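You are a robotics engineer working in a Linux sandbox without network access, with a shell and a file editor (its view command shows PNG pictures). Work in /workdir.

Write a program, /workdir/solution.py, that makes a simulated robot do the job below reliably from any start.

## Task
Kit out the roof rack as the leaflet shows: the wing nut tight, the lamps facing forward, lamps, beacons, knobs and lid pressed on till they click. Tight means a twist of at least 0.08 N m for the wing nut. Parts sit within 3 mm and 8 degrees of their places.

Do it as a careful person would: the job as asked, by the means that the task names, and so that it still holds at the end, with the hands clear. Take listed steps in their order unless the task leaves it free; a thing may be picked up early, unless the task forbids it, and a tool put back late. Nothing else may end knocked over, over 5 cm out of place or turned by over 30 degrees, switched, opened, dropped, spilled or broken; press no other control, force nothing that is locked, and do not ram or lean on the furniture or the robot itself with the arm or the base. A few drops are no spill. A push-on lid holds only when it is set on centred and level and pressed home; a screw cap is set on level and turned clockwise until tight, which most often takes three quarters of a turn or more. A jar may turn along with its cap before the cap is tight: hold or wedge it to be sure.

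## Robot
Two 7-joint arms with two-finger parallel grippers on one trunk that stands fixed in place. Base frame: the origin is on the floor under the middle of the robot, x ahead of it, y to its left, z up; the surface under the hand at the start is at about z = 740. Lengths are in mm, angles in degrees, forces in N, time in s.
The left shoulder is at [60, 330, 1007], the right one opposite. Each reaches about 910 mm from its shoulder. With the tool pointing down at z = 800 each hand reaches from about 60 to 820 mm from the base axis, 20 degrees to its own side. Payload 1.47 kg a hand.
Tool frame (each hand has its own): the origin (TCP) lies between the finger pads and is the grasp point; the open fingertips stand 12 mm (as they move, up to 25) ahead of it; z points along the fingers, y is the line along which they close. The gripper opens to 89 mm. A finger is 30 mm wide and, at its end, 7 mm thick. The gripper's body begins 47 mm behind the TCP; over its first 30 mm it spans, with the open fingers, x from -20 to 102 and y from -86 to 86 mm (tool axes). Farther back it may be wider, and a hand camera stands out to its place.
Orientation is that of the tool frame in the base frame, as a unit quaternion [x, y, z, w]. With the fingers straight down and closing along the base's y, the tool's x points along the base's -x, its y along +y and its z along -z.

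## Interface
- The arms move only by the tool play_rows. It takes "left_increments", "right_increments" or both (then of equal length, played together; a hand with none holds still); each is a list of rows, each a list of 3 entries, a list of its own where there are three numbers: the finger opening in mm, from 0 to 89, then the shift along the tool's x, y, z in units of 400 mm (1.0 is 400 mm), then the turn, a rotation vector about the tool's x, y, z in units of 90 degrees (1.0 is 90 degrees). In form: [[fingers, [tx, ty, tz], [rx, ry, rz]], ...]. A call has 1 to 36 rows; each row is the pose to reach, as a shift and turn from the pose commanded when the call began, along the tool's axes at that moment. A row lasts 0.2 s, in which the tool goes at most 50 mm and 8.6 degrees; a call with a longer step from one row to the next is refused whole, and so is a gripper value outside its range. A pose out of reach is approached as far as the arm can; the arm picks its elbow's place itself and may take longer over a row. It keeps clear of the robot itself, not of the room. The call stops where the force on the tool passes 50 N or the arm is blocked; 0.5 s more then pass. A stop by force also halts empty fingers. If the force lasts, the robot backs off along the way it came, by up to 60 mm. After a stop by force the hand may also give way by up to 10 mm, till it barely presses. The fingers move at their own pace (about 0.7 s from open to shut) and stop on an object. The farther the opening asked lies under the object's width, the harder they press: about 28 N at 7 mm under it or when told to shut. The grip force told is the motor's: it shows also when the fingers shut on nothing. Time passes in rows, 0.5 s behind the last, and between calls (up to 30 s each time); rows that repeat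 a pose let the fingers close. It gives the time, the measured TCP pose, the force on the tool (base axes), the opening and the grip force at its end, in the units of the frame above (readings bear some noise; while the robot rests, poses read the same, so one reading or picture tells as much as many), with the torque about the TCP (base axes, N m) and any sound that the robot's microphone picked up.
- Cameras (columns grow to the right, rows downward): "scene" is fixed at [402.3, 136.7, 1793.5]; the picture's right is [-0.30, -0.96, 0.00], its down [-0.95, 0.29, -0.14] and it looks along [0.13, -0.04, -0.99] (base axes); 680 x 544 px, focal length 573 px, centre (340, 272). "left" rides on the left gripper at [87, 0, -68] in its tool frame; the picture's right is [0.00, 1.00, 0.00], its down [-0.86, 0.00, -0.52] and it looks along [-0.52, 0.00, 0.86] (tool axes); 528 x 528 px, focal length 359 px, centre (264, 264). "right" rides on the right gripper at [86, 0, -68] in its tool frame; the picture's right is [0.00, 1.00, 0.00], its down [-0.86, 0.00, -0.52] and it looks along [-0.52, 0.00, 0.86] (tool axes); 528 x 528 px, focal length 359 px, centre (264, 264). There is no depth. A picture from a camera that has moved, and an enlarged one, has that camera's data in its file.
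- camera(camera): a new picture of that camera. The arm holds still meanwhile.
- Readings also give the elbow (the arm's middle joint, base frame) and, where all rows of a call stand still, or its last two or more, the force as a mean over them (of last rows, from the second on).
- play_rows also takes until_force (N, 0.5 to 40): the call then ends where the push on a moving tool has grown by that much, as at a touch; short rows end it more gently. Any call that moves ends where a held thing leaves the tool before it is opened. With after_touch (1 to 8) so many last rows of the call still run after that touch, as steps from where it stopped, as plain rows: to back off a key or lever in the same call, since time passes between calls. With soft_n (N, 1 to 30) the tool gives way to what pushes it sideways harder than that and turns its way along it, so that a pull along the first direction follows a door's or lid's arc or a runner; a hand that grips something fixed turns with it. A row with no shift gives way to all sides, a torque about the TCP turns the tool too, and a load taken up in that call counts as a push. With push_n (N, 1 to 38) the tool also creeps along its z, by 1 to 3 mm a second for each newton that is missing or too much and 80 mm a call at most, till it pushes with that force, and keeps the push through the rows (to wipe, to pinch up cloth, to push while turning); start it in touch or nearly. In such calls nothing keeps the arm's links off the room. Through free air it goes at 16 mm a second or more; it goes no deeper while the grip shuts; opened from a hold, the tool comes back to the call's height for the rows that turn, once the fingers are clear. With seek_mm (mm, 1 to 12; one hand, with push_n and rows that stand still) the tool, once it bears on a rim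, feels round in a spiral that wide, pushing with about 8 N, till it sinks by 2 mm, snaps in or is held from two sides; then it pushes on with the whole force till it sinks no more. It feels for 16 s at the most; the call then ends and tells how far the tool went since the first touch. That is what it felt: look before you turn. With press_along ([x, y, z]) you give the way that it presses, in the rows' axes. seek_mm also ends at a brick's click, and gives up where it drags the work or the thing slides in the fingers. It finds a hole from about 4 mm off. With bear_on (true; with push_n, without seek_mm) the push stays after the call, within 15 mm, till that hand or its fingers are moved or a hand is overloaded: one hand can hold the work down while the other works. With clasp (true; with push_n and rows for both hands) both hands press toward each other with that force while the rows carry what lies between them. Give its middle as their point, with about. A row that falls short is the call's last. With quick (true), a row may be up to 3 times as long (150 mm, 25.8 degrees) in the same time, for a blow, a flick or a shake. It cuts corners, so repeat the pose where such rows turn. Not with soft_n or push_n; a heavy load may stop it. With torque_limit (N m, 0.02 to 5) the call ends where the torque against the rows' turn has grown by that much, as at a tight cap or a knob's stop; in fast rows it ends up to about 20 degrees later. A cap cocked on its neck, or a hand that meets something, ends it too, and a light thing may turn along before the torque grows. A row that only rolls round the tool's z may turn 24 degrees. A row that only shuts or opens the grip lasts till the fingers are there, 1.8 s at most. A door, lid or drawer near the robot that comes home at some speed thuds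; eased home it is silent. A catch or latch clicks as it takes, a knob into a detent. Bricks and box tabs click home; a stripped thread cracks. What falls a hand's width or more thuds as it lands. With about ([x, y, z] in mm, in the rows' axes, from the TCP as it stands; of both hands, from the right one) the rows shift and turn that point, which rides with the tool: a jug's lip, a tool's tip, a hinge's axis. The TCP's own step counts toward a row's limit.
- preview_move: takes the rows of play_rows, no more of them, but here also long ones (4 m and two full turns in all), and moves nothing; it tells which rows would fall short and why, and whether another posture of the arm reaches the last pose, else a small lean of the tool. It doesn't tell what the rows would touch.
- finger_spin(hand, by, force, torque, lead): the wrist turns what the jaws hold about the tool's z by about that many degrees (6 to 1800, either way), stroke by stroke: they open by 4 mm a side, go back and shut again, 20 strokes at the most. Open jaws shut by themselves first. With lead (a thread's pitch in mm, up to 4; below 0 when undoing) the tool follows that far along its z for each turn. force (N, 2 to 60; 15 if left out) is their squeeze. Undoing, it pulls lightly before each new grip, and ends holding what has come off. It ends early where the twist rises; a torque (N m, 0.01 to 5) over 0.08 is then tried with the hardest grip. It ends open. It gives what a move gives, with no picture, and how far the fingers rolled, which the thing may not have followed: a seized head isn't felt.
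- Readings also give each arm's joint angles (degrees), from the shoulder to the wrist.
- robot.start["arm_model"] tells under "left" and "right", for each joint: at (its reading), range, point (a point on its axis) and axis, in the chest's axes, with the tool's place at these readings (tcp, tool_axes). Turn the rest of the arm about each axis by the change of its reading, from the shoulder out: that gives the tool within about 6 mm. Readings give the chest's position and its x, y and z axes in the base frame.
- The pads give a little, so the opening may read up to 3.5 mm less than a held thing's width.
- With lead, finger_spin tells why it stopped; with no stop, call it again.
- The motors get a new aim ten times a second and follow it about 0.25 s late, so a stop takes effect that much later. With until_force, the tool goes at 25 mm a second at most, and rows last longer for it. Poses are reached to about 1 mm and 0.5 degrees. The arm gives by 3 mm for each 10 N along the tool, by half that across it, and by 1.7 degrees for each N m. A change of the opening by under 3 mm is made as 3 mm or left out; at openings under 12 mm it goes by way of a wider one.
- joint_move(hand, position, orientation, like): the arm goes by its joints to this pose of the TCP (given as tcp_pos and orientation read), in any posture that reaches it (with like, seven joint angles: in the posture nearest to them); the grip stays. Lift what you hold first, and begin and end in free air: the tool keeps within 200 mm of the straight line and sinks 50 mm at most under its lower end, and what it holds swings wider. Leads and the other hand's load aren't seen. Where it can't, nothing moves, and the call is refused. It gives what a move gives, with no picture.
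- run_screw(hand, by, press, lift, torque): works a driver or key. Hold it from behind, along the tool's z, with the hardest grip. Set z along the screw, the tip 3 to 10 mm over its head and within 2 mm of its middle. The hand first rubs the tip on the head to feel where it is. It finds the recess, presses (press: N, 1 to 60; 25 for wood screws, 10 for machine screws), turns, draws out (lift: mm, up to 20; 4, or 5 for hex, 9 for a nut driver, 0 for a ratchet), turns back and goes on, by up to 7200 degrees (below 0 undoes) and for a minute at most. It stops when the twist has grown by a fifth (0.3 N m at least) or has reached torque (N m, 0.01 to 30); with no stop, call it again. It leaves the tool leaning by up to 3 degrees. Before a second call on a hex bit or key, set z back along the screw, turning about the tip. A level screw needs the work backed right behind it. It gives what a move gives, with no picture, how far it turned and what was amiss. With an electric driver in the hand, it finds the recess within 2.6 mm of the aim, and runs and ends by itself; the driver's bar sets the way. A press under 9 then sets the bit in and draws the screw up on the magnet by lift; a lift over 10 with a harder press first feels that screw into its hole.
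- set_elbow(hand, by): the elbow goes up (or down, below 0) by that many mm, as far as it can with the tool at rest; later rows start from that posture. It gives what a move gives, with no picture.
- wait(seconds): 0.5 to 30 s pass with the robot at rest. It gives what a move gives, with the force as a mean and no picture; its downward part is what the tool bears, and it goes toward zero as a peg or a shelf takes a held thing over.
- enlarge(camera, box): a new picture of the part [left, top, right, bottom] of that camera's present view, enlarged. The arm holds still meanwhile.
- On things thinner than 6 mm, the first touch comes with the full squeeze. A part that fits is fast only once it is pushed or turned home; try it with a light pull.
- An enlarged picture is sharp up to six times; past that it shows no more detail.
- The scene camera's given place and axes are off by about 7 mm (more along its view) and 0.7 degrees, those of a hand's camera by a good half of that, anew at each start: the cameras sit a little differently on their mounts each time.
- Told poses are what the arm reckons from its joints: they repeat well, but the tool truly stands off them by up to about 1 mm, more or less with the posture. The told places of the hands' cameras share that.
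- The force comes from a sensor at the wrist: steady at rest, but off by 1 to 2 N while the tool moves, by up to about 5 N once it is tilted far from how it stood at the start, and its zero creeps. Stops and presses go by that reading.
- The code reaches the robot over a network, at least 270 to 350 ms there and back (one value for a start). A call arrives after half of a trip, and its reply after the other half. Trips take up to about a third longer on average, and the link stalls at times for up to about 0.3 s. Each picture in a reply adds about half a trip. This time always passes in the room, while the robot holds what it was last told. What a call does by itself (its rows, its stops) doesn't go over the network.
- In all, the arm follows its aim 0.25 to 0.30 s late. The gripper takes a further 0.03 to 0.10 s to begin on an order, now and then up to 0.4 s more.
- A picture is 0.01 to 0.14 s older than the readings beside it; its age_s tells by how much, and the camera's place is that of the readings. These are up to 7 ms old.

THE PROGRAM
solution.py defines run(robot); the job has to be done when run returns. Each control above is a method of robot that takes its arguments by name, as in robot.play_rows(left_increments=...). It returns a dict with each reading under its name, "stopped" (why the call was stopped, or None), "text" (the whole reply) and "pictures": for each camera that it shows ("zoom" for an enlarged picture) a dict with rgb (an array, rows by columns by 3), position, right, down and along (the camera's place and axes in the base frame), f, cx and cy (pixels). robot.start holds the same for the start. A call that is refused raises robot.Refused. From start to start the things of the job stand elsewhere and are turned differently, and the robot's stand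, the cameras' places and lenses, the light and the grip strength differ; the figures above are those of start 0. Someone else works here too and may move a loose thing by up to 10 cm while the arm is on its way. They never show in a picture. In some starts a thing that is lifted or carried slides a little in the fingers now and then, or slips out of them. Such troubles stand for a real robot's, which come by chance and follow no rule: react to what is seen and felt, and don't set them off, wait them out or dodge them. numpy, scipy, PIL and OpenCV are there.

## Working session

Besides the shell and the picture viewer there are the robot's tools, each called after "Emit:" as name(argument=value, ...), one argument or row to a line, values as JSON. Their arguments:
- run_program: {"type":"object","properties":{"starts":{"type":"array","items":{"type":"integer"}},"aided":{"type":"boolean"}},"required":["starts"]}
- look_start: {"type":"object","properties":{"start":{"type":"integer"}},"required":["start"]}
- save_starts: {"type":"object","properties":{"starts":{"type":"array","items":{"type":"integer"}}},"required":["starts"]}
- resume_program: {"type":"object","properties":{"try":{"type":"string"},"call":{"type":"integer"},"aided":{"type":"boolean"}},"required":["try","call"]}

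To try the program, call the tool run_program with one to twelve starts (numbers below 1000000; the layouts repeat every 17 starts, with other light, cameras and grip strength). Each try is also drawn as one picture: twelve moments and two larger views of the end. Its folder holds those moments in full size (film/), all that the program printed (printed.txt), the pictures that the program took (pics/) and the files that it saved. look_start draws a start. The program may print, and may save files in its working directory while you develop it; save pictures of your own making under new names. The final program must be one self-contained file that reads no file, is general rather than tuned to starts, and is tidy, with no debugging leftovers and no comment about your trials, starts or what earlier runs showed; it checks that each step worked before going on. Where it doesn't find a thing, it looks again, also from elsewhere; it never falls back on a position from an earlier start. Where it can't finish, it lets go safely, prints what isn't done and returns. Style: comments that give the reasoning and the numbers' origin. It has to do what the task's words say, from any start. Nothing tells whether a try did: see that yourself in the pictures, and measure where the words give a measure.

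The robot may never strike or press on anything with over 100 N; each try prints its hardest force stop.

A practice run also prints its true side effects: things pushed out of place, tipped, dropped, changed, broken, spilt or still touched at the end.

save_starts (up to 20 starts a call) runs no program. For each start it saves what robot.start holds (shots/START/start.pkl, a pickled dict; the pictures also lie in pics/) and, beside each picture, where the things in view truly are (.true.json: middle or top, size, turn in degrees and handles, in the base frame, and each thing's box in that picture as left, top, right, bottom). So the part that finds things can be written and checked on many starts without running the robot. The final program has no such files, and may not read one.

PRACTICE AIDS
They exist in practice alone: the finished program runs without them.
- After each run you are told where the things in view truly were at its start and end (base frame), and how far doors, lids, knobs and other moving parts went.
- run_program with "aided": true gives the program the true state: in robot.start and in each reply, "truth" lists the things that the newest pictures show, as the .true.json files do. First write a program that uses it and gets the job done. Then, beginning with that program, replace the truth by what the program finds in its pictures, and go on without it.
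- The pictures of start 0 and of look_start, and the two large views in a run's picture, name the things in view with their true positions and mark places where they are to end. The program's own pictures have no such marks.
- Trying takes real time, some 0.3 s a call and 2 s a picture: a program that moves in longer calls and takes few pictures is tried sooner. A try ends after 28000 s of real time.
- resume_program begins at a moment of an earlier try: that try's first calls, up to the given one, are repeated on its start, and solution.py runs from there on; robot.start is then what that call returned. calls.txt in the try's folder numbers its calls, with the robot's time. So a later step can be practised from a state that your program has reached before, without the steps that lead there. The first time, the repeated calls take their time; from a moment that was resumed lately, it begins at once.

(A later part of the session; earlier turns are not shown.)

```bash
cd /workdir; cat src/e_finder.py
```

```text
# ---------------------------------------------------------------------------------------------
# Finding how a part lies: first by its coloured outline, then by its edges.
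# ---------------------------------------------------------------------------------------------

# A find has a pose, its colour match and share of edges found, both up to 1, and its evidence.
Find = collections.namedtuple('Find', 'pose colour edges evidence')
POSSIBLE, LIKELY, SURE = 0.15, 0.35, 0.6


def credit(found):
    """How far a find in enlarged pictures can be trusted. Shade may hide a part's colour, but
    wood grain and shadows do not give more than half of its edges."""
    if found is None or found.edges < 0.38:
        return 0
    return max(found.colour, 0) + 1.8 * max(found.edges - 0.55, 0)


class Window:
    """The colour scores round one spot of a picture, scaled so that the part is 36 pixels long."""
    PART, PLAY = 24, 14

    def __init__(self, view, scores, kind, spot):
        self.view, self.kind, self.to_camera = view, kind, inverse(view.pose)
        spot = moved(self.to_camera, spot)
        # Off the picture's middle, a thing is drawn out by the slant of its ray.
        self.zoom = 18 / (kind.shape.radius * view.f / spot[2] * np.linalg.norm(spot) / spot[2])
        self.origin, self.names = view.project(spot), sorted(scores)
        self.reach = self.PART + self.PLAY + int(200 / kind.shape.radius)
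        offsets = (np.arange(2 * self.reach) + 0.5 - self.reach) / self.zoom
        at = (np.stack(np.meshgrid(offsets, offsets), -1) + self.origin - 0.5).astype('f4')
        stack = np.dstack([scores[name] for name in self.names])
        known = cv2.remap(np.isfinite(stack).astype('f4'), at, None, cv2.INTER_LINEAR)
        stack = cv2.GaussianBlur(np.nan_to_num(stack), (0, 0), max(0.4 / self.zoom, 0.3))
        # Closing the maps covers glints, slots and treads.
        stack = cv2.morphologyEx(cv2.remap(stack, at, None, cv2.INTER_LINEAR), cv2.MORPH_CLOSE, disc(2))
        self.scores, self.known = (m.reshape(at.shape[:2] + (-1,)) for m in (stack, known))
        self.shown = self.known[self.reach - 14:self.reach + 14, self.reach - 14:self.reach + 14].max(2).mean()

    def pixels(self, points):
        return (self.view.project(moved(self.to_camera, points)) - self.origin) * self.zoom

    def draw(self, T):
        """The part's colours as they would show, round its middle."""
        shape, eye = self.kind.shape, moved(inverse(T), self.view.pose[:3, 3])
        uv = self.pixels(moved(T, shape.corners)) - self.pixels(moved(T, shape.middle)) + self.PART
        canvas = np.zeros((2 * self.PART, 2 * self.PART), 'u1')
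        for k in np.argsort(-np.linalg.norm(shape.centres - eye, axis=1)):
            paint(canvas, [uv[shape.starts[k]:shape.starts[k + 1]]], self.names.index(self.kind.colours[k]) + 1)
        return (canvas[..., None] == np.arange(1, len(self.names) + 1)).astype('f4')

    def corner(self, middles):
        """Where the drawing's corner falls when the part's middle is at these points."""
        return np.clip(np.round(self.pixels(middles)).astype(int) + self.reach - self.PART,
                       0, 2 * (self.reach - self.PART))

    def laid_over(self, T):
        """The drawing, the scores under it, and where these are known."""
        x, y = self.corner(moved(T, self.kind.shape.middle))
        return self.draw(T), *(m[y:y + 2 * self.PART, x:x + 2 * self.PART] for m in (self.scores, self.known))

    def paleness(self, T):
        """The sum of the scores of the part's pale pieces."""
        drawing, scores, _ = self.laid_over(T)
        return np.sum((drawing * scores)[..., self.names.index('pale')])

    def match(self, T):
        """The sums of the scores within the part's outline and in a band round it, and the area seen."""
        drawing, scores, known = self.laid_over(T)
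        band = cv2.dilate(drawing.sum(2), disc(5)) - cv2.dilate(drawing.sum(2), disc(1))
        spill = np.sum(band * scores[..., self.names.index(self.kind.colours[0])].clip(0))
        # Along an outline the colours are mixed, so only the core of each patch counts.
        core = cv2.erode(drawing, disc(1.2)).reshape(drawing.shape) * [name != 'pale' for name in self.names]
        return np.array([np.sum(core * scores), spill, np.sum(core * known), np.sum(core)])


class Finder:
    """Finds a part near a spot in the pictures that show that spot best, and at least that share of it."""

    def __init__(self, scene, part, views, spot, least=0.4):
        self.scene, self.part, self.kind, self.spot = scene, part, part.kind, spot
        views = [view for view in views if np.all(np.abs(view.pixels(spot) / view.size - 0.5) < 0.5)]
        windows = [Window(view, scene.unclaimed(view, part, spot[2]), part.kind, spot) for view in views]
        self.windows = sorted((w for w in windows if w.shown >= least), key=lambda w: w.zoom / (w.shown + 0.01) ** 3)[:3]
        self.sights = [(w.view, self.kind.shape, scene.veil(w.view, part)) for w in self.windows]

    def agreement(self, T):
        """How well the colours bear a pose out, up to 1, and how many pictures' worth of it was seen."""
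        inside, spill, seen, whole = sum((window.match(T) for window in self.windows), np.zeros(4))
        return (inside - spill) / max(seen, 1), seen / max(whole, 1) * len(self.windows)

    def outline_matches(self):
        """The poses whose outlines match best: every way of resting at every yaw, then tilted from
        the best of these, as a part may lie over the board's edge."""
        shape = self.kind.shape
        steps = np.linspace(-1, 1, 31) * (12 + shape.radius * 0.4)
        xy = box(self.spot[0] + steps, self.spot[1] + steps, [0])
        around = self.scene.ground.at(box(self.spot[0] + steps * 2, self.spot[1] + steps * 2, [0]))
        levels = np.unique(np.round(around - self.scene.table)) + self.scene.table
        # On the rack it may lie on a fitting or on another part.
        if levels[-1] > self.scene.rack[2, 3] - 1:
            top = max([levels[-1] + 25] + [other.top for other in self.scene.others(self.part) if other.place is not None])
            levels = np.concatenate([levels, np.arange(levels[-1] + 3, min(top + 12, self.spot[2] + 15), 3)])
        feet = np.vstack([xy + level * Z for level in levels])
        # One picture cannot tell the height, so the level right under the part is favoured a little.
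        favour = -4 * np.minimum(np.abs(self.scene.ground.at(feet) - feet[:, 2]), 9) / 9

        def place(R):
            rise = -moved(R, shape.corners - shape.middle)[:, 2].min()
            middles, total = feet + rise * Z, favour
            T = shift(middles[len(xy) // 2]) @ R @ shift(-shape.middle)
            for window in self.windows:
                x, y = window.corner(middles).T
                total = total + cv2.matchTemplate(window.scores, window.draw(T), cv2.TM_CCORR)[y, x]
            return total.max(), R, shift(middles[total.argmax()]) @ R @ shift(-shape.middle)

        starts = []
        for rest in self.kind.rests:
            period = 360 if abs(rest[2]) < 1 else 360 // self.kind.fold if self.kind.fold else 1
            tries = [place(turn(Z, yaw) @ swing(rest, Z)) for yaw in range(0, period, 15)]
            starts += [t for k, t in enumerate(tries) if t[0] >= max(tries[k - 1][0], tries[(k + 1) % len(tries)][0])]
        starts.sort(key=lambda t: -t[0])
        poses = []
        for start in starts[:5]:
            if start[0] < 0.6 * starts[0][0]:
                break
            climbed = start
            for step in 12, 12, 12, 6, 6, 3:
                tries = [place(turn(axis, sign * step) @ climbed[1]) for axis in (X, Y, Z) for sign in (1, -1)]
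                climbed = max([climbed] + tries, key=lambda t: t[0])
            poses.append(climbed[2])
            if angle_between(start[1][2, :3], climbed[1][2, :3]) > 5:
                poses.append(start[2])
        return poses

    def refine(self, T, spread, reaches, axes=np.eye(3), loose=0.3, slide=False):
        """Fits a pose to the edges. It shifts and turns about its middle, by the given spread
        along these axes; each picture may be off by the arm's own error."""
        pivot = pose(axes, moved(T, self.kind.shape.middle))
        cameras = [w.to_camera for w in self.windows]

        def place(x):
            return [shift(*error, 0) @ camera @ pivot @ nudge(x[:6]) @ inverse(pivot) @ T
                    for camera, error in zip(cameras, x[6:].reshape(-1, 2))]

        x, found, sought = fit_edges(self.sights, place, list(spread) + [loose] * 2 * len(cameras), reaches, slide)
        T = pivot @ nudge(x[:6]) @ inverse(pivot) @ T
        colour, seen = self.agreement(T)
        # Evidence weighs poses against each other: edges found count for one, edges missed against it.
        evidence = found.sum() - 0.4 * sought.sum() + colour * seen * 6 * self.kind.shape.radius
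        edges = found.sum() / max(sought.sum(), 1)
        return Find(T, colour * min(1, seen / 0.6) * min(1, edges / 0.6), edges, evidence)

    def settle(self, found):
        """A part that lies near a way of resting is tried lying just so, and on the ground if that
        is within 2.5 mm. Within 6 degrees of it, that pose wins even with slightly fewer edges."""
        up, shape = found.pose[2, :3], self.kind.shape
        rest = self.kind.rest_near(up)
        if angle_between(rest, up) < 18:
            level = about(moved(found.pose, shape.middle), swing(found.pose[:3, :3] @ rest, Z)) @ found.pose
            corners = moved(level, shape.corners)
            sunk = np.max(self.scene.ground.at(corners) - corners[:, 2])
            grounded = abs(sunk) < 2.5
            level = self.refine(raised(level, sunk * grounded), [1.5, 1.5, 0.3 if grounded else 1, 0.01, 0.01, 3], (2, 1, 0.6))
            if level.edges > found.edges - 0.05 * (angle_between(rest, up) < 6):
                return level
        return found

    def follow(self, T):
        """Corrects a pose that is known to a millimetre or two."""
        return self.settle(self.refine(T, [2, 2, 1.5, 4, 4, 6], (2.5, 1.2, 0.7))) if self.windows else None

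    def best(self, expected=None):
        if not self.windows:
            return None
        finds = [self.follow(T) for T in self.outline_matches() + ([] if expected is None else [expected])]
        found = max(finds, key=lambda found: found.evidence, default=None)
        if found and self.kind in CANS:
            # A can has much the same edges either way round; its cap tells which it is.
            as_found, reversed_ = (sum(w.paleness(found.pose @ turn(Z, yaw)) for w in self.windows) for yaw in (0, 180))
            if reversed_ > as_found:
                return self.follow(found.pose @ turn(Z, 180))
        return found

    def confirm(self, T):
        """Corrects a pose by one more picture, which cannot tell the height. None if the part has gone."""
        if self.windows:
            found = self.refine(T, [1.5, 1.5, 0.2, 0.3, 0.3, 1.5], (2, 1, 0.6), loose=0.01)
            if credit(found) > POSSIBLE:
                return found
        return None

    def in_hand(self, tool, held, was_down):
        """Corrects the pose of a held part, which can slide and turn only along the pads. One picture
        shows a slide only across its line of sight, so a part is taken to slide downward: as the
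        hand stands now, or as it stood when it took the part (was_down, in the tool's frame)."""
        def tried(way, slide, twist, spread):
            way = unit(way * [1, 0, 1])
            T = tool @ shift(slide * way) @ about(moved(held, self.kind.shape.middle), turn(Y, twist)) @ held
            axes = tool[:3, :3] @ np.array([np.cross(Y, way), Y, way]).T
            return self.refine(T, [0.7, 0.3, spread, 0.5, 2 * spread, 0.5], (2.2, 1, 0.6), axes, loose=0.01)

        def merit(find):
            # The hand's own shade hides colours, so a poor colour does not count against a pose.
            return find.edges + 0.25 * max(find.colour, 0)

        down = -tool[2, :3]
        found = tried(down, 0, 0, 1)
        if found.edges < 0.8:
            ways = [down] + [was_down] * int(angle_between(down, was_down) > 20)
            slid = max((tried(way, slide, 0, 2.5) for way in ways for slide in (-6, -3, 3, 6, 9, 12, 15, 19)), key=merit)
            note('  slid?', found[1:3], slid[1:3])  # DEV
            if merit(slid) > merit(found) + 0.1:
                found = slid
        return found
```

```bash
cd /workdir; cat src/f_arm.py
```

```text
# ---------------------------------------------------------------------------------------------
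# The arms: what they can reach, what they would touch, and how they are moved.
# ---------------------------------------------------------------------------------------------

class Stuck(Exception):
    """A step cannot go on as planned."""


class Cornered(Stuck):
    """No hand can get at a part, or at its place."""


class Lost(Stuck):
    """A part is nowhere to be seen."""


class Chain:
    """The joints of one arm, from the model that the robot tells. Angles in radians."""

    def __init__(self, model, chest):
        self.rest = np.radians(model['at'])
        self.low, self.high = np.radians(model['range']).T
        self.low[3] = np.radians(26)    # the elbow is straight at 23 degrees and must not fold over
        self.axes = unit(np.array(model['axis']) @ chest[:3, :3].T)
        self.points = moved(chest, np.array(model['point']))
        self.tool = chest @ pose(Rotation.from_matrix(np.array(model['tool_axes']).T).as_matrix(), model['tcp'])
        self.shoulder = self.points[0]
        self.ease = self.shoulder * [1, 0.6, 1] + [420, 0, -40]    # where the hand has most freedom
        self.shunned = []                                          # tool poses at which something went wrong

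    def forward(self, joints):
        """For rows of joint angles: the tool's pose, and a point on each axis and its direction."""
        n = len(joints)
        R, p = np.tile(np.eye(3), (n, 1, 1)), np.zeros((n, 3))
        points, axes = np.empty((2, n, 7, 3))
        sin, cos = np.sin(joints - self.rest), np.cos(joints - self.rest)
        for j, (point, axis) in enumerate(zip(self.points, self.axes)):
            points[:, j], axes[:, j], K = R @ point + p, R @ axis, np.cross(np.eye(3), axis)
            R = R @ (np.eye(3) + sin[:, j, None, None] * K + (1 - cos[:, j, None, None]) * (K @ K))
            p = points[:, j] - R @ point
        return poses(R, p) @ self.tool, points, axes

    def solve(self, goals, seed=None, rounds=24):
        """Joint angles for tool poses, by damped least squares. Like the robot, it keeps the elbow
        up and 20 degrees to the outside.
        Returns them, whether each pose is reached, and the points on the axes."""
        joints = np.array(np.broadcast_to(np.radians([0, 30, 0, 90, 0, 60, 0]) if seed is None else seed, (len(goals), 7)))
        if seed is None:
            x, y, _ = (goals[:, :3, 3] - self.shoulder).T
            joints[:, 0] = self.axes[0, 2] * np.arctan2(y, x)
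        # The last joint takes up the roll first, lest the whole arm be swung round for it.
        T, _, axes = self.forward(joints)
        left = T[:, :3, :3].transpose(0, 2, 1) @ goals[:, :3, :3]
        joints[:, 6] += np.sign(axes[0, 6] @ T[0, :3, 2]) * np.arctan2(left[:, 1, 0] - left[:, 0, 1], left[:, 0, 0] + left[:, 1, 1])
        for k in range(rounds + 1):
            T, points, axes = self.forward(joints)
            off = Rotation.from_matrix(goals[:, :3, :3] @ T[:, :3, :3].transpose(0, 2, 1)).as_rotvec()
            miss = np.hstack([(goals[:, :3, 3] - T[:, :3, 3]) / 300, off])
            if k == rounds:
                return joints, np.linalg.norm(miss, axis=1) < 0.006, points
            rates = np.concatenate([np.cross(axes, T[:, None, :3, 3] - points) / 300, axes], 2)
            J = rates.transpose(0, 2, 1)
            drift = (joints + np.radians(20)) * [0, 0, -0.2, 0, 0, 0, 0] * (k < rounds - 5)
            step = drift + (rates @ np.linalg.solve(J @ rates + (1e-3 + 0.5 ** (k + 2)) * np.eye(6), miss[..., None] - J @ drift[..., None]))[..., 0]
            joints += step / np.maximum(1, np.abs(step).max(1, keepdims=True) / 0.5)
            joints[:, 6] = (joints[:, 6] + np.pi) % (2 * np.pi) - np.pi
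            joints[:, :6] = np.clip(joints[:, :6], self.low[:6], self.high[:6])

    def strain(self, goals, room):
        """A price for each tool pose, infinite where it is out of reach or the arm would touch
        something. The robot picks its own elbow, so the joints keep well off their limits: the
        wrist is straight at 0 degrees, and past 130 the camera meets the forearm."""
        joints, reached, points = self.solve(goals)
        elbow, roll, wrist, spin = np.degrees(joints[:, 3:]).T
        margins = np.array([(elbow - 31) / 40, (160 - elbow) / 15, (wrist + 15) / 50, (128 - wrist) / 20,
                            (115 - np.abs(roll)) / 30, (163 - np.abs(spin)) / 15, (points[:, 5, 0] - 170) / 60])
        links = np.stack([points[:, 6], points[:, 5], (points[:, 5] + points[:, 3]) / 2], 1)
        fine = reached & (margins > 0).all(0) & (links[..., 2] - 70 > room.wide.at(links)).all(1)
        price = 7 * np.square(1 - margins.clip(0, 1)).sum(0)
        # What has failed is not tried the same way again while there is a fair alternative.
        for T in self.shunned:
            off = inverse(T) @ goals
            price += 15 * ((np.linalg.norm(off[:, :3, 3], axis=1) < 60) & (np.linalg.norm(rotation_vector(off), axis=1) < 9))
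        return np.where(fine, price, np.inf)


def skin(pieces, spacing):
    """Points all over the faces of convex pieces, about that far apart."""
    points = []
    for piece in pieces:
        for a, b, c in piece[ConvexHull(piece).simplices]:
            n = int(np.ceil(2 * max(np.linalg.norm([b - a, c - a, c - b], axis=1)) / spacing))
            s, t = (np.argwhere(np.add.outer(np.arange(n + 1), np.arange(n + 1)) <= n) / n).T
            points.append(a + s[:, None] * (b - a) + t[:, None] * (c - a))
    points = np.vstack(list(pieces) + points)
    return points[np.unique(np.round(points / spacing), axis=0, return_index=True)[1]]


@functools.cache
def hand_points(width, opening, mesh=14):
    """Points on the hand while it closes from an opening to a width: those on the rims of the
    fingers, which come close to things, and those on all the rest, a mesh apart."""
    def rim(half, top, tip, ys):
        down, across = np.arange(tip, top, -3), np.linspace(-half, half, int(half / 1.5) + 1)
        return [box((-half, half), ys, down), box(across, ys, [tip])]

    tip, outer = fingertip(width), opening / 2 + 7
    plate = np.linspace(width / 2 + 1, outer, int((outer - width / 2) / 3) + 1)
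    finger = np.vstack(rim(15, tip - 42, tip, plate) + rim(8, tip - 42, tip - 8, [outer + 3.5, outer + 7]))
    return np.vstack([finger, finger * [1, -1, 1]]), skin(jaw_pieces(opening)[2::3] + BODY_PIECES, mesh)


class Room:
    """The heights of everything but one part, widened by several margins. A finer mesh of points
    on the hand takes longer to check, and lets it come closer."""

    def __init__(self, scene, without=None, mesh=14):
        self.mesh, self.margin = mesh, 0.43 * mesh
        relief = scene.relief(without).add(scene.on_table(NEXT_DOOR))
        self.tight, self.loose, self.roomy = (relief.widened(radius) for radius in (1.5, 4.5, mesh - 2))
        self.wide = Relief(relief.centre, cv2.dilate(relief.heights, np.ones((121, 121))))

    @staticmethod
    def headroom(relief, tools, points):
        """How far the points, carried by each tool pose, stay over the heights."""
        batches = np.array_split(tools.astype('f4'), len(tools) // 500 + 1)
        carried = (points.astype('f4') @ T[:, :3, :3].transpose(0, 2, 1) + T[:, None, :3, 3] for T in batches)
        return np.concatenate([(p[..., 2] - relief.at(p)).min(1) for p in carried])

    def crowding(self, tools, width, opening):
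        """A price for how near the hand comes to things, infinite where it might touch. Parts and
        heights are known to about 0.5 mm, so the fingers keep 1 mm off."""
        fingers, rest = hand_points(width, opening, self.mesh)
        price = np.full(len(tools), np.inf)
        free = np.nonzero(self.headroom(self.tight, tools, fingers[::9]) > 1)[0]
        free = free[self.headroom(self.roomy, tools[free], rest) > self.margin]
        tools = tools[free]
        # Jaws that do not close level come in on a slant.
        gap = np.minimum(*(self.headroom(self.tight, backed_off(tools, way), fingers) for way in (0, 14)))
        near = self.headroom(self.loose, tools, fingers) < 0
        price[free] = np.where(gap > 1, 4 / np.maximum(gap, 1) + 3 * near, np.inf)
        return price


def lowest(points, within):
    """The middle of those points that lie within so many mm of the lowest."""
    return points[points[:, 2] < points[:, 2].min() + within].mean(0)


def backed_off(tools, way):
    """Tool poses moved by that way along the steepest line between the pads."""
    closing = tools[..., :3, 1]
    result = tools.copy()
    result[..., :3, 3] += way * unit(Z - closing[..., 2:] * closing)
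    return result


def paced(path, mm, degrees=7.6):
    """Poses along a path, no more than that far apart. A row may go 50 mm and 8.6 degrees."""
    turns = Rotation.from_matrix(path[:, :3, :3])
    effort = np.maximum(np.linalg.norm(np.diff(path[:, :3, 3], axis=0), axis=1) / mm,
                        np.degrees((turns[:-1].inv() * turns[1:]).magnitude()) / degrees)
    done = np.concatenate([[0], np.cumsum(effort + 1e-6)])
    at = np.linspace(0, done[-1], int(np.ceil(done[-1])) + 1)[1:]
    return poses(Slerp(done, turns)(at).as_matrix(), np.stack([np.interp(at, done, p) for p in path[:, :3, 3].T], 1))


# What a hand holds: the part, its pose in the tool's frame, its width between the pads, and
# the tool pose at which it was taken.
Load = collections.namedtuple('Load', 'part held width taken')


class Arm:
    """One arm with its hand and camera."""

    def __init__(self, robot, side):
        self.robot, self.side, self.lens = robot, side, Lens()
        start = robot.start
        chest = pose(Rotation.from_matrix(np.array(start['chest axes']).T).as_matrix(), start['chest position'])
        self.chain = Chain(start['arm_model'][side], chest)
        self.whole = start['pictures'][side]
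        self.opening = 89    # as last asked for
        self.load = None
        self.clicked = False
        # The pictures tell a place of the tool that lies up to 1 mm from that of the readings.
        self.bias = View(self.whole, self.lens, 89).told[:3, 3] - start[f'{side}_tcp_pos']
        self.read(start)

    def listen(self, reply):
        self.clicked |= bool(re.search('heard: .*(snap|click)', reply['text']))
        return reply

    def read(self, reply):
        """Takes in the readings of a reply. Returns why the call was stopped, or None."""
        def reading(name):
            return np.array(reply[f'{self.side}_{name}'])

        self.tool = pose(Rotation.from_quat(reading('orientation')).as_matrix(),
                         reading('tcp_pos') + self.bias + self.lens.offset)
        self.joints, self.gap = np.radians(reading('joint angles')), float(reading('finger_gap'))
        self.force, self.torque = reading('contact_force'), reading('wrist_torque')
        self.listen(reply)
        trace(self, reply)  # DEV
        # Held things keep the fingers 4.5 mm or more from where they are told to be.
        if self.load and ('left the tool' in (reply['stopped'] or '') or self.gap < self.opening + 2.5):
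            part, held, self.load = self.load.part, self.load.held, None
            part.left_at = moved(self.tool @ held, part.kind.shape.middle)
            raise Stuck(f'the {part.kind.name} slipped out of the fingers')
        return reply['stopped']

    def play(self, path, opening=None, **options):
        """Plays a row for each tool pose of the path. Returns why it ended early, or None."""
        if opening is not None and not self.load:
            self.opening = float(np.clip(opening, 0, 89))
        path = np.array(path)
        while len(path):
            steps = inverse(self.tool) @ path[:36]
            turns = rotation_vector(steps)
            # A rotation vector cannot say more than half a turn.
            count = len(list(itertools.takewhile(lambda v: np.linalg.norm(v) < 179, turns)))
            rows = [[self.opening, list(T[:3, 3] / 400), list(v / 90)] for T, v in zip(steps[:count], turns)]
            try:
                stopped = self.read(self.robot.play_rows(**{self.side + '_increments': rows}, **options))
            except self.robot.Refused as refusal:
                raise Stuck(f'a move was refused: {refusal}')
            off = inverse(path[count - 1]) @ self.tool
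            if stopped or not options and (np.linalg.norm(off[:3, 3]) > 12 or np.linalg.norm(rotation_vector(off)) > 4):
                return stopped or 'out of reach'
            path = path[count:]
        return None

    def move(self, goal, mm=25, opening=None, **options):
        """Goes straight to a pose, by so many mm a row."""
        return self.play(paced(np.array([self.tool, goal]), mm), opening, **options)

    def sink(self, goal, mm, newtons):
        """Sets the hand right above a pose, then goes down to it or till it touches something."""
        above = raised(goal, max((self.tool - goal)[2, 3], 0))
        return self.play(paced(np.array([self.tool, above, goal]), mm), until_force=newtons)

    def grip(self, opening):
        self.play([self.tool], opening)

    def push(self, newtons, rows=6, **options):
        """Presses straight down. The arm bends outward under load, which would cock a part on its
        pin, so the tool is told to give way to anything over 1 N from the side."""
        return self.play([self.tool] * rows, push_n=newtons, press_along=list(-self.tool[2, :3]), **options or {'soft_n': 1})

    def route(self, goal, room):
        """A path to a pose that keeps 15 mm over everything. The hand turns as it would if all
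        joints went evenly, so no joint is wound past its end. Where the straight way is out of
        reach, the path bows toward a place where the arm is at ease."""
        end, reached, _ = self.chain.solve(goal[None])
        share = np.linspace(0, 1, 41)[:, None]
        blend = self.joints + share * (end - self.joints)
        points = np.vstack([p[::3] for p in hand_points(round(self.gap), 89)]
                           + ([moved(self.load.held, self.load.part.kind.shape.corners)] if self.load else []))
        line = self.tool[:3, 3] + share * (goal[:3, 3] - self.tool[:3, 3])
        for bow in (0, 0.3, 0.6, 1) if reached[0] else ():
            path = poses(self.chain.forward(blend)[0][:, :3, :3], line + bow * np.sin(np.pi * share) * (self.chain.ease - line))
            path[0], path[-1] = self.tool, goal
            lift = (15 - room.headroom(room.roomy, path, points)).clip(0)
            lift = ndimage.maximum_filter1d(lift, 5)
            # Rise first and sink last, with no dips between.
            height = path[:, 2, 3] + lift
            path[:, 2, 3] = np.minimum(np.maximum.accumulate(height), np.maximum.accumulate(height[::-1])[::-1])
            joints, fine, _ = self.chain.solve(path, blend)
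            # The shoulder's joints may jump, as they do the same thing when the upper arm is upright.
            if fine.all() and np.abs(np.diff(joints[:, 3:], axis=0)).max() < 0.6:
                return np.concatenate([[self.tool], path, [goal]])
        return None

    def unwind(self, goal):
        """Brings the arm back to its plain posture, with the wrist rolled as for a goal. A move by
        the joints may sag by 50 mm and swings wide, so it is made high up."""
        self.move(raised(self.tool, max(self.chain.ease[2] - self.tool[2, 3], 0)), 40)
        self.move(pose(self.tool[:3, :3], self.chain.ease), 40)
        plain, there = self.chain.solve(np.array([shift(self.chain.ease) @ DOWN, goal]))[0]
        plain[6] = there[6]
        T = self.chain.forward(plain[None])[0][0]
        for posture in {'like': list(np.degrees(plain))}, {}:
            with contextlib.suppress(self.robot.Refused):
                return self.read(self.robot.joint_move(
                    hand=self.side, position=list(T[:3, 3]), orientation=list(Rotation.from_matrix(T[:3, :3]).as_quat()), **posture))

    def travel(self, goal, room, opening=None):
        """Goes to a pose through free air."""
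        def go():
            path = self.route(goal, room)
            return 'out of reach' if path is None else self.play(paced(path, 40), opening)

        stopped = go()
        if stopped == 'out of reach':
            note('UNWIND', np.degrees(self.joints), six(goal))  # DEV
            stopped = self.unwind(goal) or go()
        if stopped:
            self.chain.shunned.append(goal)
            raise Stuck(f'the {self.side} arm did not get there: {stopped}')

    def picture(self, points=None, margin=0):
        """A whole picture, or an enlarged one of these points with a margin in mm."""
        if points is None:
            picture = self.listen(self.robot.camera(camera=self.side))['pictures'][self.side]
        else:
            points, f = moved(inverse(self.tool @ self.lens.mount), points), self.whole['f']
            uv = [self.whole['cx'], self.whole['cy']] + f * points[:, :2] / points[:, 2:]
            size = len(self.whole['rgb'])
            # Pictures are sharp up to six times.
            side = int(np.clip(np.ptp(uv, axis=0).max() + 2 * margin * f / points[:, 2].mean(), size / 6, size))
            left, top = (int(c) for c in np.clip((uv.min(0) + uv.max(0) - side) / 2, 0, size - side))
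            reply = self.robot.enlarge(camera=self.side, box=[left, top, left + side, top + side])
            picture = self.listen(reply)['pictures']['zoom']
        view = View(picture, self.lens, self.gap, self.load)
        # The camera's place is told more finely than the tool's, and after the arm has settled.
        self.bias += 0.15 * np.clip((view.tool - self.tool)[:3, 3], -1, 1)
        self.tool = view.tool
        keep(self, view, picture)  # DEV
        return view
```

```bash
cd /workdir; cat src/g_planner.py src/h_eyes.py
```

```text
# ---------------------------------------------------------------------------------------------
# Planning: which hand takes a part how, and where it puts it down.
# ---------------------------------------------------------------------------------------------

# A move takes a part with a tool pose in the part's own frame, and leaves it at a pose.
Move = collections.namedtuple('Move', 'price arm start grip width end')
PICK_PLAY, RELEASE_PLAY = 7, 5    # by how much the fingers stand wider than the part
DOWN = turn(Y, 180)               # fingers straight down, the camera on the robot's side

# Tool poses in a part's frame, by direction and place on the pad; each direction's width and
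# firmness; and a price that rises as the pads cover less of their patches.
Grips = collections.namedtuple('Grips', 'tools widths firm prices')


def grips_at(shape, closing, width, patches, firm, risk=0):
    """All ways to close the fingers along a direction on patches, which are sets of points."""
    places = box((0, -5, 5, -9, 9, -12, 12), [0], (-9, -4, 0, 1.5, 3, 4.5, 6.5, 9, 12))
    jaw, tip = shift(np.mean([patch.mean(0) for patch in patches], 0)) @ swing(Y, closing), fingertip(width)
    tools, covers = [], []
    for flip, pitch in itertools.product((0, 180), range(-180, 180, 5)):
        T = jaw @ turn(Y, pitch) @ turn(Z, flip) @ poses(np.eye(3), places - tip * Z)
        on_pads = [(patch - T[:, None, :3, 3]) @ T[:, :3, :3] - tip * Z for patch in patches]
        # The part must stay short of the links behind the fingers.
        deepest = tip - ((shape.corners - T[:, None, :3, 3]) @ T[0, :3, 2]).min(1)
        covers.append(np.min([((np.abs(p[..., 0]) < 14) & (p[..., 2] < -1.3) & (p[..., 2] > -36)).mean(1)
                              for p in on_pads], 0) * (deepest < 50))
        tools.append(T)
    share = np.array(covers) / max(np.max(covers), 0.2)
    prices = np.where(share > 0.3, 3 / np.maximum(share, 0.3) + np.abs(places[:, 0]) / 6 + risk, np.inf)
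    return Grips(np.array(tools), np.full(len(tools), width), np.full(len(tools), firm), prices)


def joined(grips):
    return Grips(*map(np.concatenate, zip(*grips)))


@functools.cache
def grips_of(kind):
    def patch(hold):
        return box(*(np.linspace(low, high, 1 + 15 * (high > low)) for low, high in (hold.xs, hold.ys, hold.zs)))

    return joined(grips_at(kind.shape, hold.closing, hold.width, [patch(hold)], hold.firm) for hold in kind.holds)


def pinches_of(part):
    """Grips that close level, at any yaw, on whatever stands out farthest. The part may turn in
    them, so they only serve to get it out of a corner. Rubber pads hold it while the line between
    the two contacts is within 40 degrees of the closing direction."""
    shape, grips = part.kind.shape, [grips_of(part.kind)]
    points = skin(shape.pieces, 1.5)
    for yaw in range(0, 180, 10):
        closing = turn(Z, yaw)[:3, 0] @ part.pose[:3, :3]
        along = points @ closing
        patches = [points[along > along.max() - 1.5], points[along < along.min() + 1.5]]
        askew = angle_between(patches[0].mean(0) - patches[1].mean(0), closing)
        if askew < 40 and np.ptp(along) < 80:
            grips.append(grips_at(shape, closing, np.ceil(np.ptp(along)), [p[::len(p) // 40 + 1] for p in patches], False, 2 + askew / 6))
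    return joined(grips)


def alike(kind, T):
    """The poses that look like this one. A round part is first rolled so that its y lies level."""
    if kind.fold == 0 and np.hypot(*T[2, :2]) > 0.02:
        T = T @ turn(Z, np.degrees(np.arctan2(T[2, 1], T[2, 0])))
    return np.array([T @ turn(Z, yaw) for yaw in np.arange(0, 360, 360 / (kind.fold or 24))])


class Planner:
    """Plans the next move of a part toward its place. A part that does not stand upright is first
    stood on a free spot of the board: it is taken with the hand leaning one way and put down
    with it leaning the other way. Where no arm reaches for that, it is first laid down anew."""

    def __init__(self, scene, arms, part, cornered=False):
        self.scene, self.arms, self.part, self.kind = scene, arms, part, part.kind
        self.room = Room(scene, part, 6 if cornered else 14)
        self.grips, self.widths, self.firm, self.prices = pinches_of(part) if cornered else grips_of(part.kind)

    def table(self, places, play, wanted=True, lean_price=0.04):
        """The price of holding the part at each of these poses, by arm, pose and grip."""
        tools = places[:, None] @ self.grips[:, 0]
        lean = angle_between(tools[..., :3, 2], -Z)
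        slant = np.degrees(np.arcsin(np.abs(tools[..., 2, 1]).clip(0, 1)))
        possible = (lean < 72) & (slant < 32)
        price = np.full(lean.shape + self.prices.shape[1:], np.inf)
        for width in set(self.widths):
            i, j, k = np.nonzero((possible & (self.widths == width))[..., None] & np.isfinite(self.prices) & wanted)
            price[i, j, k] = self.room.crowding(places[i] @ self.grips[j, k], width, min(width + play, 89))
        price += (lean_price * lean + 0.08 * slant)[..., None]
        i, j = np.nonzero(np.isfinite(price).any(2))
        tools = places[i] @ self.grips[j, price[i, j].argmin(1)]
        strain = np.full((len(self.arms),) + lean.shape, np.inf)
        for a, arm in enumerate(self.arms if len(i) else []):
            strain[a, i, j] = arm.chain.strain(tools, self.room)
        return (price + strain[..., None]).astype('f4')

    def cheapest(self, starts, taking, ends, leaving):
        """The cheapest move by two tables, or None. The tables judge the reach only once for all
        places on the pad, so it is checked anew for the best moves, and for 50 mm over them."""
        total = taking.min(1) + self.prices + leaving.min(1)
        best = np.argsort(total, axis=None)[:min(np.isfinite(total).sum(), 400)]
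        for a, j, k in zip(*np.unravel_index(best, total.shape)):
            start, end = starts[taking[a, :, j, k].argmin()], ends[leaving[a, :, j, k].argmin()]
            tools = np.array([start, end]) @ self.grips[j, k]
            if self.arms[a].chain.solve(np.concatenate([tools, raised(tools, 50)]))[1].all():
                return Move(total[a, j, k], self.arms[a], start, self.grips[j, k], self.widths[j], end)
        return None

    def onward(self, places, leaving):
        """For each of these poses, the price of the cheapest move from it."""
        taking = self.table(places, PICK_PLAY, np.isfinite(leaving).any((0, 1)))
        return (taking + (self.prices + leaving.min(1))[:, None]).min((0, 2, 3))

    def spots(self):
        """A roomy spot on the board to either side of the rack, as near the robot as may be."""
        relief, station = self.scene.relief(self.part), self.scene.station
        raised = relief.heights > station[2, 3] + BOARD + 1
        space = Relief(relief.centre, cv2.distanceTransform((~raised).astype('u1'), cv2.DIST_L2, 5))
        spots = []
        for side in 1, -1:
            grid = moved(station, box(np.arange(-145, 135, 5), side * np.arange(100, 280, 5), [BOARD]))
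            merit = np.minimum(space.at(grid), 75) - 0.1 * np.linalg.norm(grid[:, :2] - [520, 100 * side], axis=1)
            spots.append(grid[np.where(space.at(grid) > self.kind.shape.radius + 8, merit, merit - 100).argmax()])
        return spots

    def resting(self, rest, spots, short=0, coming=Z):
        """Poses on these spots with that side up, at all yaws, and short of it by so many degrees."""
        R = swing(rest, Z)
        if short:
            R = R @ turn(np.cross(coming, rest), short)
        corners = moved(R, self.kind.shape.corners - self.kind.shape.middle)
        places = [shift(spot - corners[:, 2].min() * Z) @ turn(Z, yaw) @ R @ shift(-self.kind.shape.middle)
                  for spot in spots for yaw in range(0, 360, 30)]
        return np.array(places)

    def setting_down(self, rest, spots, coming, later, wanted):
        """Poses and table for putting the part down with that side up, with the later prices added."""
        shorts = (0, self.kind.rock / 2, self.kind.rock) if 45 < angle_between(coming, rest) < 135 else (0,)
        ends = np.concatenate([self.resting(rest, spots, short, coming) for short in shorts])
        extra = np.concatenate([later + 8 * short / max(self.kind.rock, 1) for short in shorts])
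        ends, extra = ends[np.isfinite(extra)], extra[np.isfinite(extra)]
        if not len(ends):
            raise Stuck(f'there is no spot from which the {self.kind.name} could go on')
        return ends, self.table(ends, PICK_PLAY, wanted) + extra[:, None, None].astype('f4')

    def shift_aside(self):
        """A move that takes the part to a free spot and leaves it lying as it does, or None."""
        starts = self.part.pose[None]
        taking = self.table(starts, PICK_PLAY)
        ends = self.resting(self.part.pose[2, :3], self.spots())
        return self.cheapest(starts, taking, ends, self.table(ends, PICK_PLAY, np.isfinite(taking).any((0, 1))))

    def shove(self, way, length):
        """How the shut fingers can push the part that way and that far: a price, the arm, and the
        tool poses before and after. They stay 1.5 mm over all else and reach 3 mm down the part."""
        part, room, (fingers, rest) = self.part, self.room, hand_points(0, 0, self.room.mesh)
        ahead = skin(part.pieces(), 3) + np.arange(0, length + 3, 2)[:, None, None] * way
        blocked = np.sum(room.tight.at(ahead) > ahead[..., 2] + 3, 1)
        if blocked.max() > blocked[0] or blocked[-1] > blocked[0] / 2:
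            return None
        alone = Relief(room.tight.centre, np.full_like(room.tight.heights, self.scene.table)).add(part.pieces()).widened(3)
        steps, options = np.arange(-part.kind.shape.radius - 25, length + 3, 3), []
        for arm, lean, yaw in itertools.product(self.arms, (0, -15, 15, 28, 38), range(0, 360, 30)):
            R = turn(np.cross(part.middle - arm.chain.shoulder, Z), lean) @ turn(Z, yaw) @ DOWN
            low = lowest(moved(R, fingers), 2)
            tools = poses(R[:3, :3], [*part.middle[:2], self.scene.table + 2] - low + steps[:, None] * way)
            depth = -room.headroom(alone, tools, fingers)
            first = max(np.argmax(depth > 0) - 1, 0)
            sweep = slice(first, first + length // 3 + 3)
            lift = max(np.max(1.5 - room.headroom(room.tight, tools[sweep], fingers)),
                       np.max(room.margin - room.headroom(room.roomy, tools[sweep], rest)))
            bite, ends = depth[sweep].max() - lift, raised(tools[sweep][[0, -1]], lift)
            if bite > 3:
                options.append((30 / bite + arm.chain.strain(ends, room).max(), arm, *ends))
        return min((option for option in options if np.isfinite(option[0])), key=lambda option: option[0], default=None)

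    def best_shove(self):
        """The shove after which the part is easiest to take, or None."""
        shape, options = self.kind.shape, []
        for length in 15, 30, 60:
            for yaw in range(0, 360, 30):
                way = turn(Z, yaw)[:3, 0]
                shove = self.shove(way, length)
                if shove:
                    middle, later = self.part.middle + length * way, Part(self.kind)
                    rest = self.kind.rest_near(self.part.pose[2, :3])
                    T = shift(length * way) @ about(self.part.middle, swing(self.part.pose[:3, :3] @ rest, Z)) @ self.part.pose
                    later.pose = raised(T, self.scene.ground.at(middle) - moved(T, shape.corners)[:, 2].min())
                    self.grips, self.widths, self.firm, self.prices = pinches_of(later)
                    taking = (self.table(later.pose[None], PICK_PLAY) + self.prices).min()
                    options.append((min(taking, np.linalg.norm(middle - shove[1].chain.shoulder) / 10) + shove[0], *shove[1:]))
            if options and min(option[0] for option in options) < 30:
                break
        return min(options, key=lambda option: option[0], default=None)

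    def mounting(self, goals):
        return self.table(goals, RELEASE_PLAY, self.firm[:, None], lean_price=0.2)

    def reaches(self, goal):
        return np.isfinite(self.mounting(alike(self.kind, goal))).any()

    def plan(self, goal):
        """Returns the next move, and whether it ends at the goal."""
        starts, goals = alike(self.kind, self.part.pose), alike(self.kind, goal)
        taking = self.table(starts, PICK_PLAY)
        wanted = np.isfinite(taking).any((0, 1))
        mounting = self.mounting(goals)
        up = starts[0][2, :3]
        # The tilt of a small part is not seen well enough to make up for it, so it is stood flat first.
        upright = angle_between(up, Z) < (32 if self.kind.shape.radius > 40 else 4)
        direct = self.cheapest(starts, taking, goals, mounting) if upright else None
        if direct and direct.price < 25:
            return direct, True
        spots = self.spots()
        from_upright = self.onward(self.resting(Z, spots), mounting)
        moves = [self.cheapest(starts, taking, *self.setting_down(Z, spots, up, from_upright, wanted))]
        if direct and (not moves[0] or direct.price < moves[0].price + 10):
            return direct, True
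        # Laying it down anew is one more move, which is given the price of 10 for its own risks.
        if up[2] < 0.5 and any(r[2] == 0 for r in self.kind.rests) and (not moves[0] or moves[0].price > 45):
            rest = min((r for r in self.kind.rests if r[2] == 0), key=lambda r: angle_between(r, up))
            from_lying = self.onward(self.resting(rest, spots), self.setting_down(Z, spots, rest, from_upright, True)[1])
            moves.append(self.cheapest(starts, taking, *self.setting_down(rest, spots, up, from_lying + 10, wanted)))
        if not any(moves):
            raise Cornered(f'no hand can take the {self.kind.name} as it lies')
        return min((move for move in moves if move), key=lambda move: move.price), False


# ---------------------------------------------------------------------------------------------
# Looking: the survey of the table, and close looks at single parts.
# ---------------------------------------------------------------------------------------------

def aimed(R, spot, distance):
    """The tool pose, turned as R, at which the camera looks at a spot from that far."""
    return shift(spot - moved(R @ MOUNT, distance * Z)) @ R


class Eyes:
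    """Moves the cameras about and keeps the scene up to date."""

    def __init__(self, robot):
        self.arms = [Arm(robot, side) for side in ('left', 'right')]
        self.scene, self.working = None, None

    def park(self, arm):
        """Out to its own side, where the other arm never comes."""
        aside = pose((turn(Z, 180) @ DOWN)[:3, :3], arm.chain.shoulder * [1, 1.55, 1] + [210, 0, 40])
        if np.linalg.norm(arm.tool[:3, 3] - aside[:3, 3]) > 30:
            arm.travel(aside, Room(self.scene))

    def stand_clear(self):
        for arm in self.arms if self.scene else []:
            with contextlib.suppress(Stuck):
                self.park(arm)

    def travel(self, arm, goal, opening=None):
        if arm is not self.working:
            self.park(self.arms[arm is self.arms[0]])
            self.working = arm
        arm.travel(goal, Room(self.scene), opening)

    def find_station(self):
        """Finds the rack roughly, from where the hands are or else from higher up and farther out."""
        views = [view for arm in self.arms for view in self.sweep_table(arm)] if self.scene else []
        for step in None, (-40, 0, 60), (60, 60, 0), (60, -120, 0):
            for arm in self.arms:
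                if step:
                    arm.move(shift(step) @ arm.tool, 40)
                views.append(arm.picture())
            # The task gives the table's height as about 740.
            rack = find_rack(views, 740)
            if rack is not None:
                self.scene = Scene(rack, find_leaflet(views, rack))
                return
        raise Stuck('the rack is nowhere to be seen')

    def sweep(self, arm, spots, yaw=180):
        """Whole pictures from 330 mm over these spots of the board, given in the station's frame."""
        views, room = [], Room(self.scene)
        for x, y in spots:
            spot = moved(self.scene.station, np.array([x, y, BOARD]))
            # Straight down if the arm can, else more and more on a slant.
            R = turn(Z, yaw) @ DOWN @ turn(Y, 31.16)
            away = np.cross(spot - arm.chain.shoulder, Z)
            goals = np.array([aimed(turn(away, lean) @ R, spot, 330) for lean in (0, -12, 12, -24, 24, 36, 48)])
            fine = np.isfinite(arm.chain.strain(goals, room) + room.crowding(goals, 89, 89))
            if fine.any():
                self.travel(arm, goals[fine.argmax()], 89)
                views.append(arm.picture())
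        return views

    def sweep_table(self, arm, yaw=180):
        side = np.sign(arm.chain.shoulder[1])
        return self.sweep(arm, [(x, side * y) for x, y in ((-130, 260), (120, 260), (120, 70), (-130, 70))], yaw)

    def go_and_see(self, spot, distance, part=None, seen_from=(), arms=None):
        """Brings a camera to where it has a clear view of a spot, from another side than before."""
        room, options = Room(self.scene), []
        hiding = self.scene.relief(part)
        for arm in arms or self.arms:
            away = np.cross(spot - arm.chain.shoulder, Z)
            goals = np.array([aimed(turn(away, lean) @ turn(Z, yaw) @ DOWN, spot, distance)
                              for lean in (0, 15, 30, 45) for yaw in range(0, 360, 20)])
            rays = -(goals @ MOUNT)[:, :3, 2]
            line = spot + np.arange(12, 90, 3.)[:, None, None] * rays
            price = arm.chain.strain(goals, room) + room.crowding(goals, 89, 89)
            price += 15 * (line[..., 2] < hiding.at(line) + 4).any(0) + np.abs(angle_between(rays, Z) - 35) / 4
            price += np.degrees(np.abs(arm.chain.solve(goals)[0] - arm.joints).max(1)) / 40 + 4 * (arm is not self.working)
            for view in seen_from:
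                price += (55 - angle_between(rays, view.pose[:3, 3] - spot)).clip(0) / 2
            options.append((price.min(), arm, goals[price.argmin()]))
        price, arm, goal = min(options, key=lambda option: option[0])
        if not np.isfinite(price):
            raise Stuck('no camera can be brought to a place that has to be seen')
        self.travel(arm, goal, 89)
        return arm

    def feel_height(self, arm, rack):
        """Touches the lamp bar between its pins with shut fingers. Returns the deck's height as
        the arm reckons it, and a picture of the fingers half shut."""
        turns = np.array([rack @ shift(LAMP_PINS[0][0], 0, BAR + fingertip(0)) @ turn(Z, yaw) @ DOWN for yaw in (0, 180)])
        touch = turns[arm.chain.strain(turns, Room(self.scene)).argmin()]
        self.travel(arm, shift(0, 0, 45) @ touch, 20)
        fingers = arm.picture()
        arm.move(shift(0, 0, 12) @ touch, 8, 0)
        if not arm.move(shift(0, 0, -7) @ touch, 1, until_force=3):
            raise Stuck('the lamp bar was not felt where it was seen')
        height = arm.tool[2, 3] - fingertip(arm.gap) - BAR
        arm.move(shift(0, 0, 45) @ touch, 10)
        return height, fingers

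    def calibrate(self, arm, views):
        """Finds where the camera sits on this hand. Returns the rack's pose as this arm reckons
        it, and three more pictures of the rack from the sides."""
        arm.lens.mount = find_fingers(views[-2:])
        rack, sides = self.scene.rack, []
        for _ in range(3):
            self.go_and_see(moved(rack, np.array([-30, 0, 0])), 270, seen_from=sides or views[-1:], arms=[arm])
            sides.append(arm.picture())
        rack = fit_rack(sides, [view.behind_jaws for view in sides], rack, [9, 9, 6, 0.2, 0.2, 2], (12, 3, 1.5), True)[0]
        arm.lens.mount, rack, _ = calibrate(views[-2:], sides + views[-2:], rack, 6)
        rack[2, 3], fingers = self.feel_height(arm, rack)
        arm.lens.mount, rack, share = calibrate(views[-2:] + [fingers], sides + views[-2:], rack, 0.3)
        note('calibrated', arm.side, share, six(rack), six(inverse(MOUNT) @ arm.lens.mount))  # DEV
        if share < 0.35:
            raise Stuck(f'the rack does not fit the pictures of the {arm.side} camera')
        arm.lens.grey = deck_colour(sides + views[-2:], rack)
        return rack, sides

    def survey(self):
        """Calibrates both cameras and looks for all parts."""
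        self.find_station()
        views, racks = [], []
        for arm in self.arms:
            own = self.sweep_table(arm)
            rack, sides = self.calibrate(arm, own)
            views, racks = views + own + sides, racks + [rack]
        rack = level_pose(np.mean(racks, 0))
        for arm, own in zip(self.arms, racks):
            arm.lens.offset = (rack - own)[:3, 3]
            arm.tool = shift(arm.lens.offset) @ arm.tool
        self.scene = Scene(rack, find_leaflet(views, rack))
        doubts = {part: self.scene.search(part, views) for part in self.scene.parts}
        note('survey', [(p.kind.name, f and round(float(f.colour), 2)) for p, f in doubts.items()])  # DEV
        for part, found in doubts.items():
            if found is None or found.colour < SURE:
                with contextlib.suppress(Stuck):
                    self.locate(part, views)

    def glance(self, arm, but=None):
        """Takes a whole picture and marks what it no longer shows in its place. Returns the rack's
        pose as the arm reckons it in this posture. That holds only for the piece in view: the rails
        have edges 3 mm apart, and one corner of the rack says little about the others."""
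        scene, view = self.scene, arm.picture()
        veils, spread = [scene.veil(view)], np.array([1.2, 1.2, 0.6, 0.1, 0.1, 0.3])
        rack, found, sought = fit_rack([view], veils, scene.rack, spread, (1.8, 1.2, 0.7))
        note('glance', view.call, six(inverse(scene.rack) @ rack), found / max(sought, 1), sought)  # DEV
        # A rack that has kept its place shows about half of its edges or more.
        if sought > 100 and found < 0.48 * sought:
            wide = fit_rack([view], veils, scene.rack, spread * [5, 5, 1, 1, 1, 6], (10, 3, 1.2, 0.7), True)
            note('  wide', six(inverse(scene.rack) @ wide[0]), wide[1] / max(wide[2], 1), wide[2])  # DEV
            if wide[1] > 1.25 * found:
                (rack, found, sought), scene.rack_doubted = wide, True
        if sought > 500 and found < 0.4 * sought:
            arm.chain.shunned.append(arm.tool)
            raise Stuck('the rack is no longer where it was')
        for part in scene.others(None):
            if part.place is None and part is not but:
                colour, seen = Finder(scene, part, [view], part.middle).agreement(part.pose)
                if seen > 0.7 and colour < part.faint - 0.1:
                    note('gone', part.kind.name, part.middle, colour)  # DEV
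                    part.doubted, part.faint = True, colour
        return rack if found > 0.4 * sought else scene.rack

    def look_at_rack(self):
        """Fits the whole rack in two pictures from high up, starting from its last pose and from
        its grey outline. Returns the pictures."""
        scene, last, views = self.scene, self.scene.rack, []
        for _ in range(2):
            views.append(self.go_and_see(last[:3, 3], 330, seen_from=views).picture(moved(last, DECK), 30))
        fits = []
        for guess, reach in (last, 2), (last, 12), (find_rack(views, scene.table), 12):
            if guess is not None:
                scene.move_rack(guess)
                veils = [scene.veil(view) for view in views]
                fits.append(fit_rack(views, veils, guess, [9, 9, 0.6, 0.1, 0.1, 3], (reach, 2.5, 1.2, 0.7), reach > 2))
        rack, found, sought = max(fits, key=lambda fit: fit[1])
        note('rack again', six(inverse(last) @ rack), [round(fit[1] / fit[2], 2) for fit in fits], sought)  # DEV
        scene.move_rack(level_pose(rack, scene.station[2, 3]))
        scene.rack_doubted = False
        return views

    def look_at(self, part):
        """Takes close looks at a part from two sides. Returns whether it is there."""
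        spot, radius, views = part.middle, part.kind.shape.radius, []
        for _ in range(2):
            arm = self.go_and_see(spot, 170 + radius, part, views)
            if not views:
                self.glance(arm, part)
            views.append(arm.picture(spot[None], radius + 14))
        found = Finder(self.scene, part, views, spot, least=0).best(part.pose)
        show('look', part, views, found)  # DEV
        part.pose, part.doubted = found.pose if credit(found) > LIKELY else None, False
        if part.pose is None or np.linalg.norm(part.middle - spot) > 4:
            part.faint = -0.1
        return part.pose is not None

    def locate(self, part, views=()):
        """Finds out just how a part lies. If it is not where it was, looks round that place, then
        all over the table, then all over it again from the other side."""
        if part.pose is not None:
            part.left_at = part.middle
            if self.look_at(part):
                return
        last = part.left_at

        def nearby():
            if last is None:
                return []
            arm = self.go_and_see(last, 330, part)
            first = arm.picture()
            return [first, self.go_and_see(last, 330, part, [first]).picture()]

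        for look in (lambda: views, nearby, lambda: [v for arm in self.arms for v in self.sweep_table(arm)],
                     lambda: [v for arm in self.arms for v in self.sweep_table(arm, 90) + self.sweep_table(arm, 270)]):
            pictures, wrong = look(), []
            while pictures and len(wrong) < 3 and self.scene.search(part, pictures, wrong):
                wrong.append(part.middle)
                if self.look_at(part):
                    return
        raise Lost(f'the {part.kind.name} is nowhere to be seen')
```

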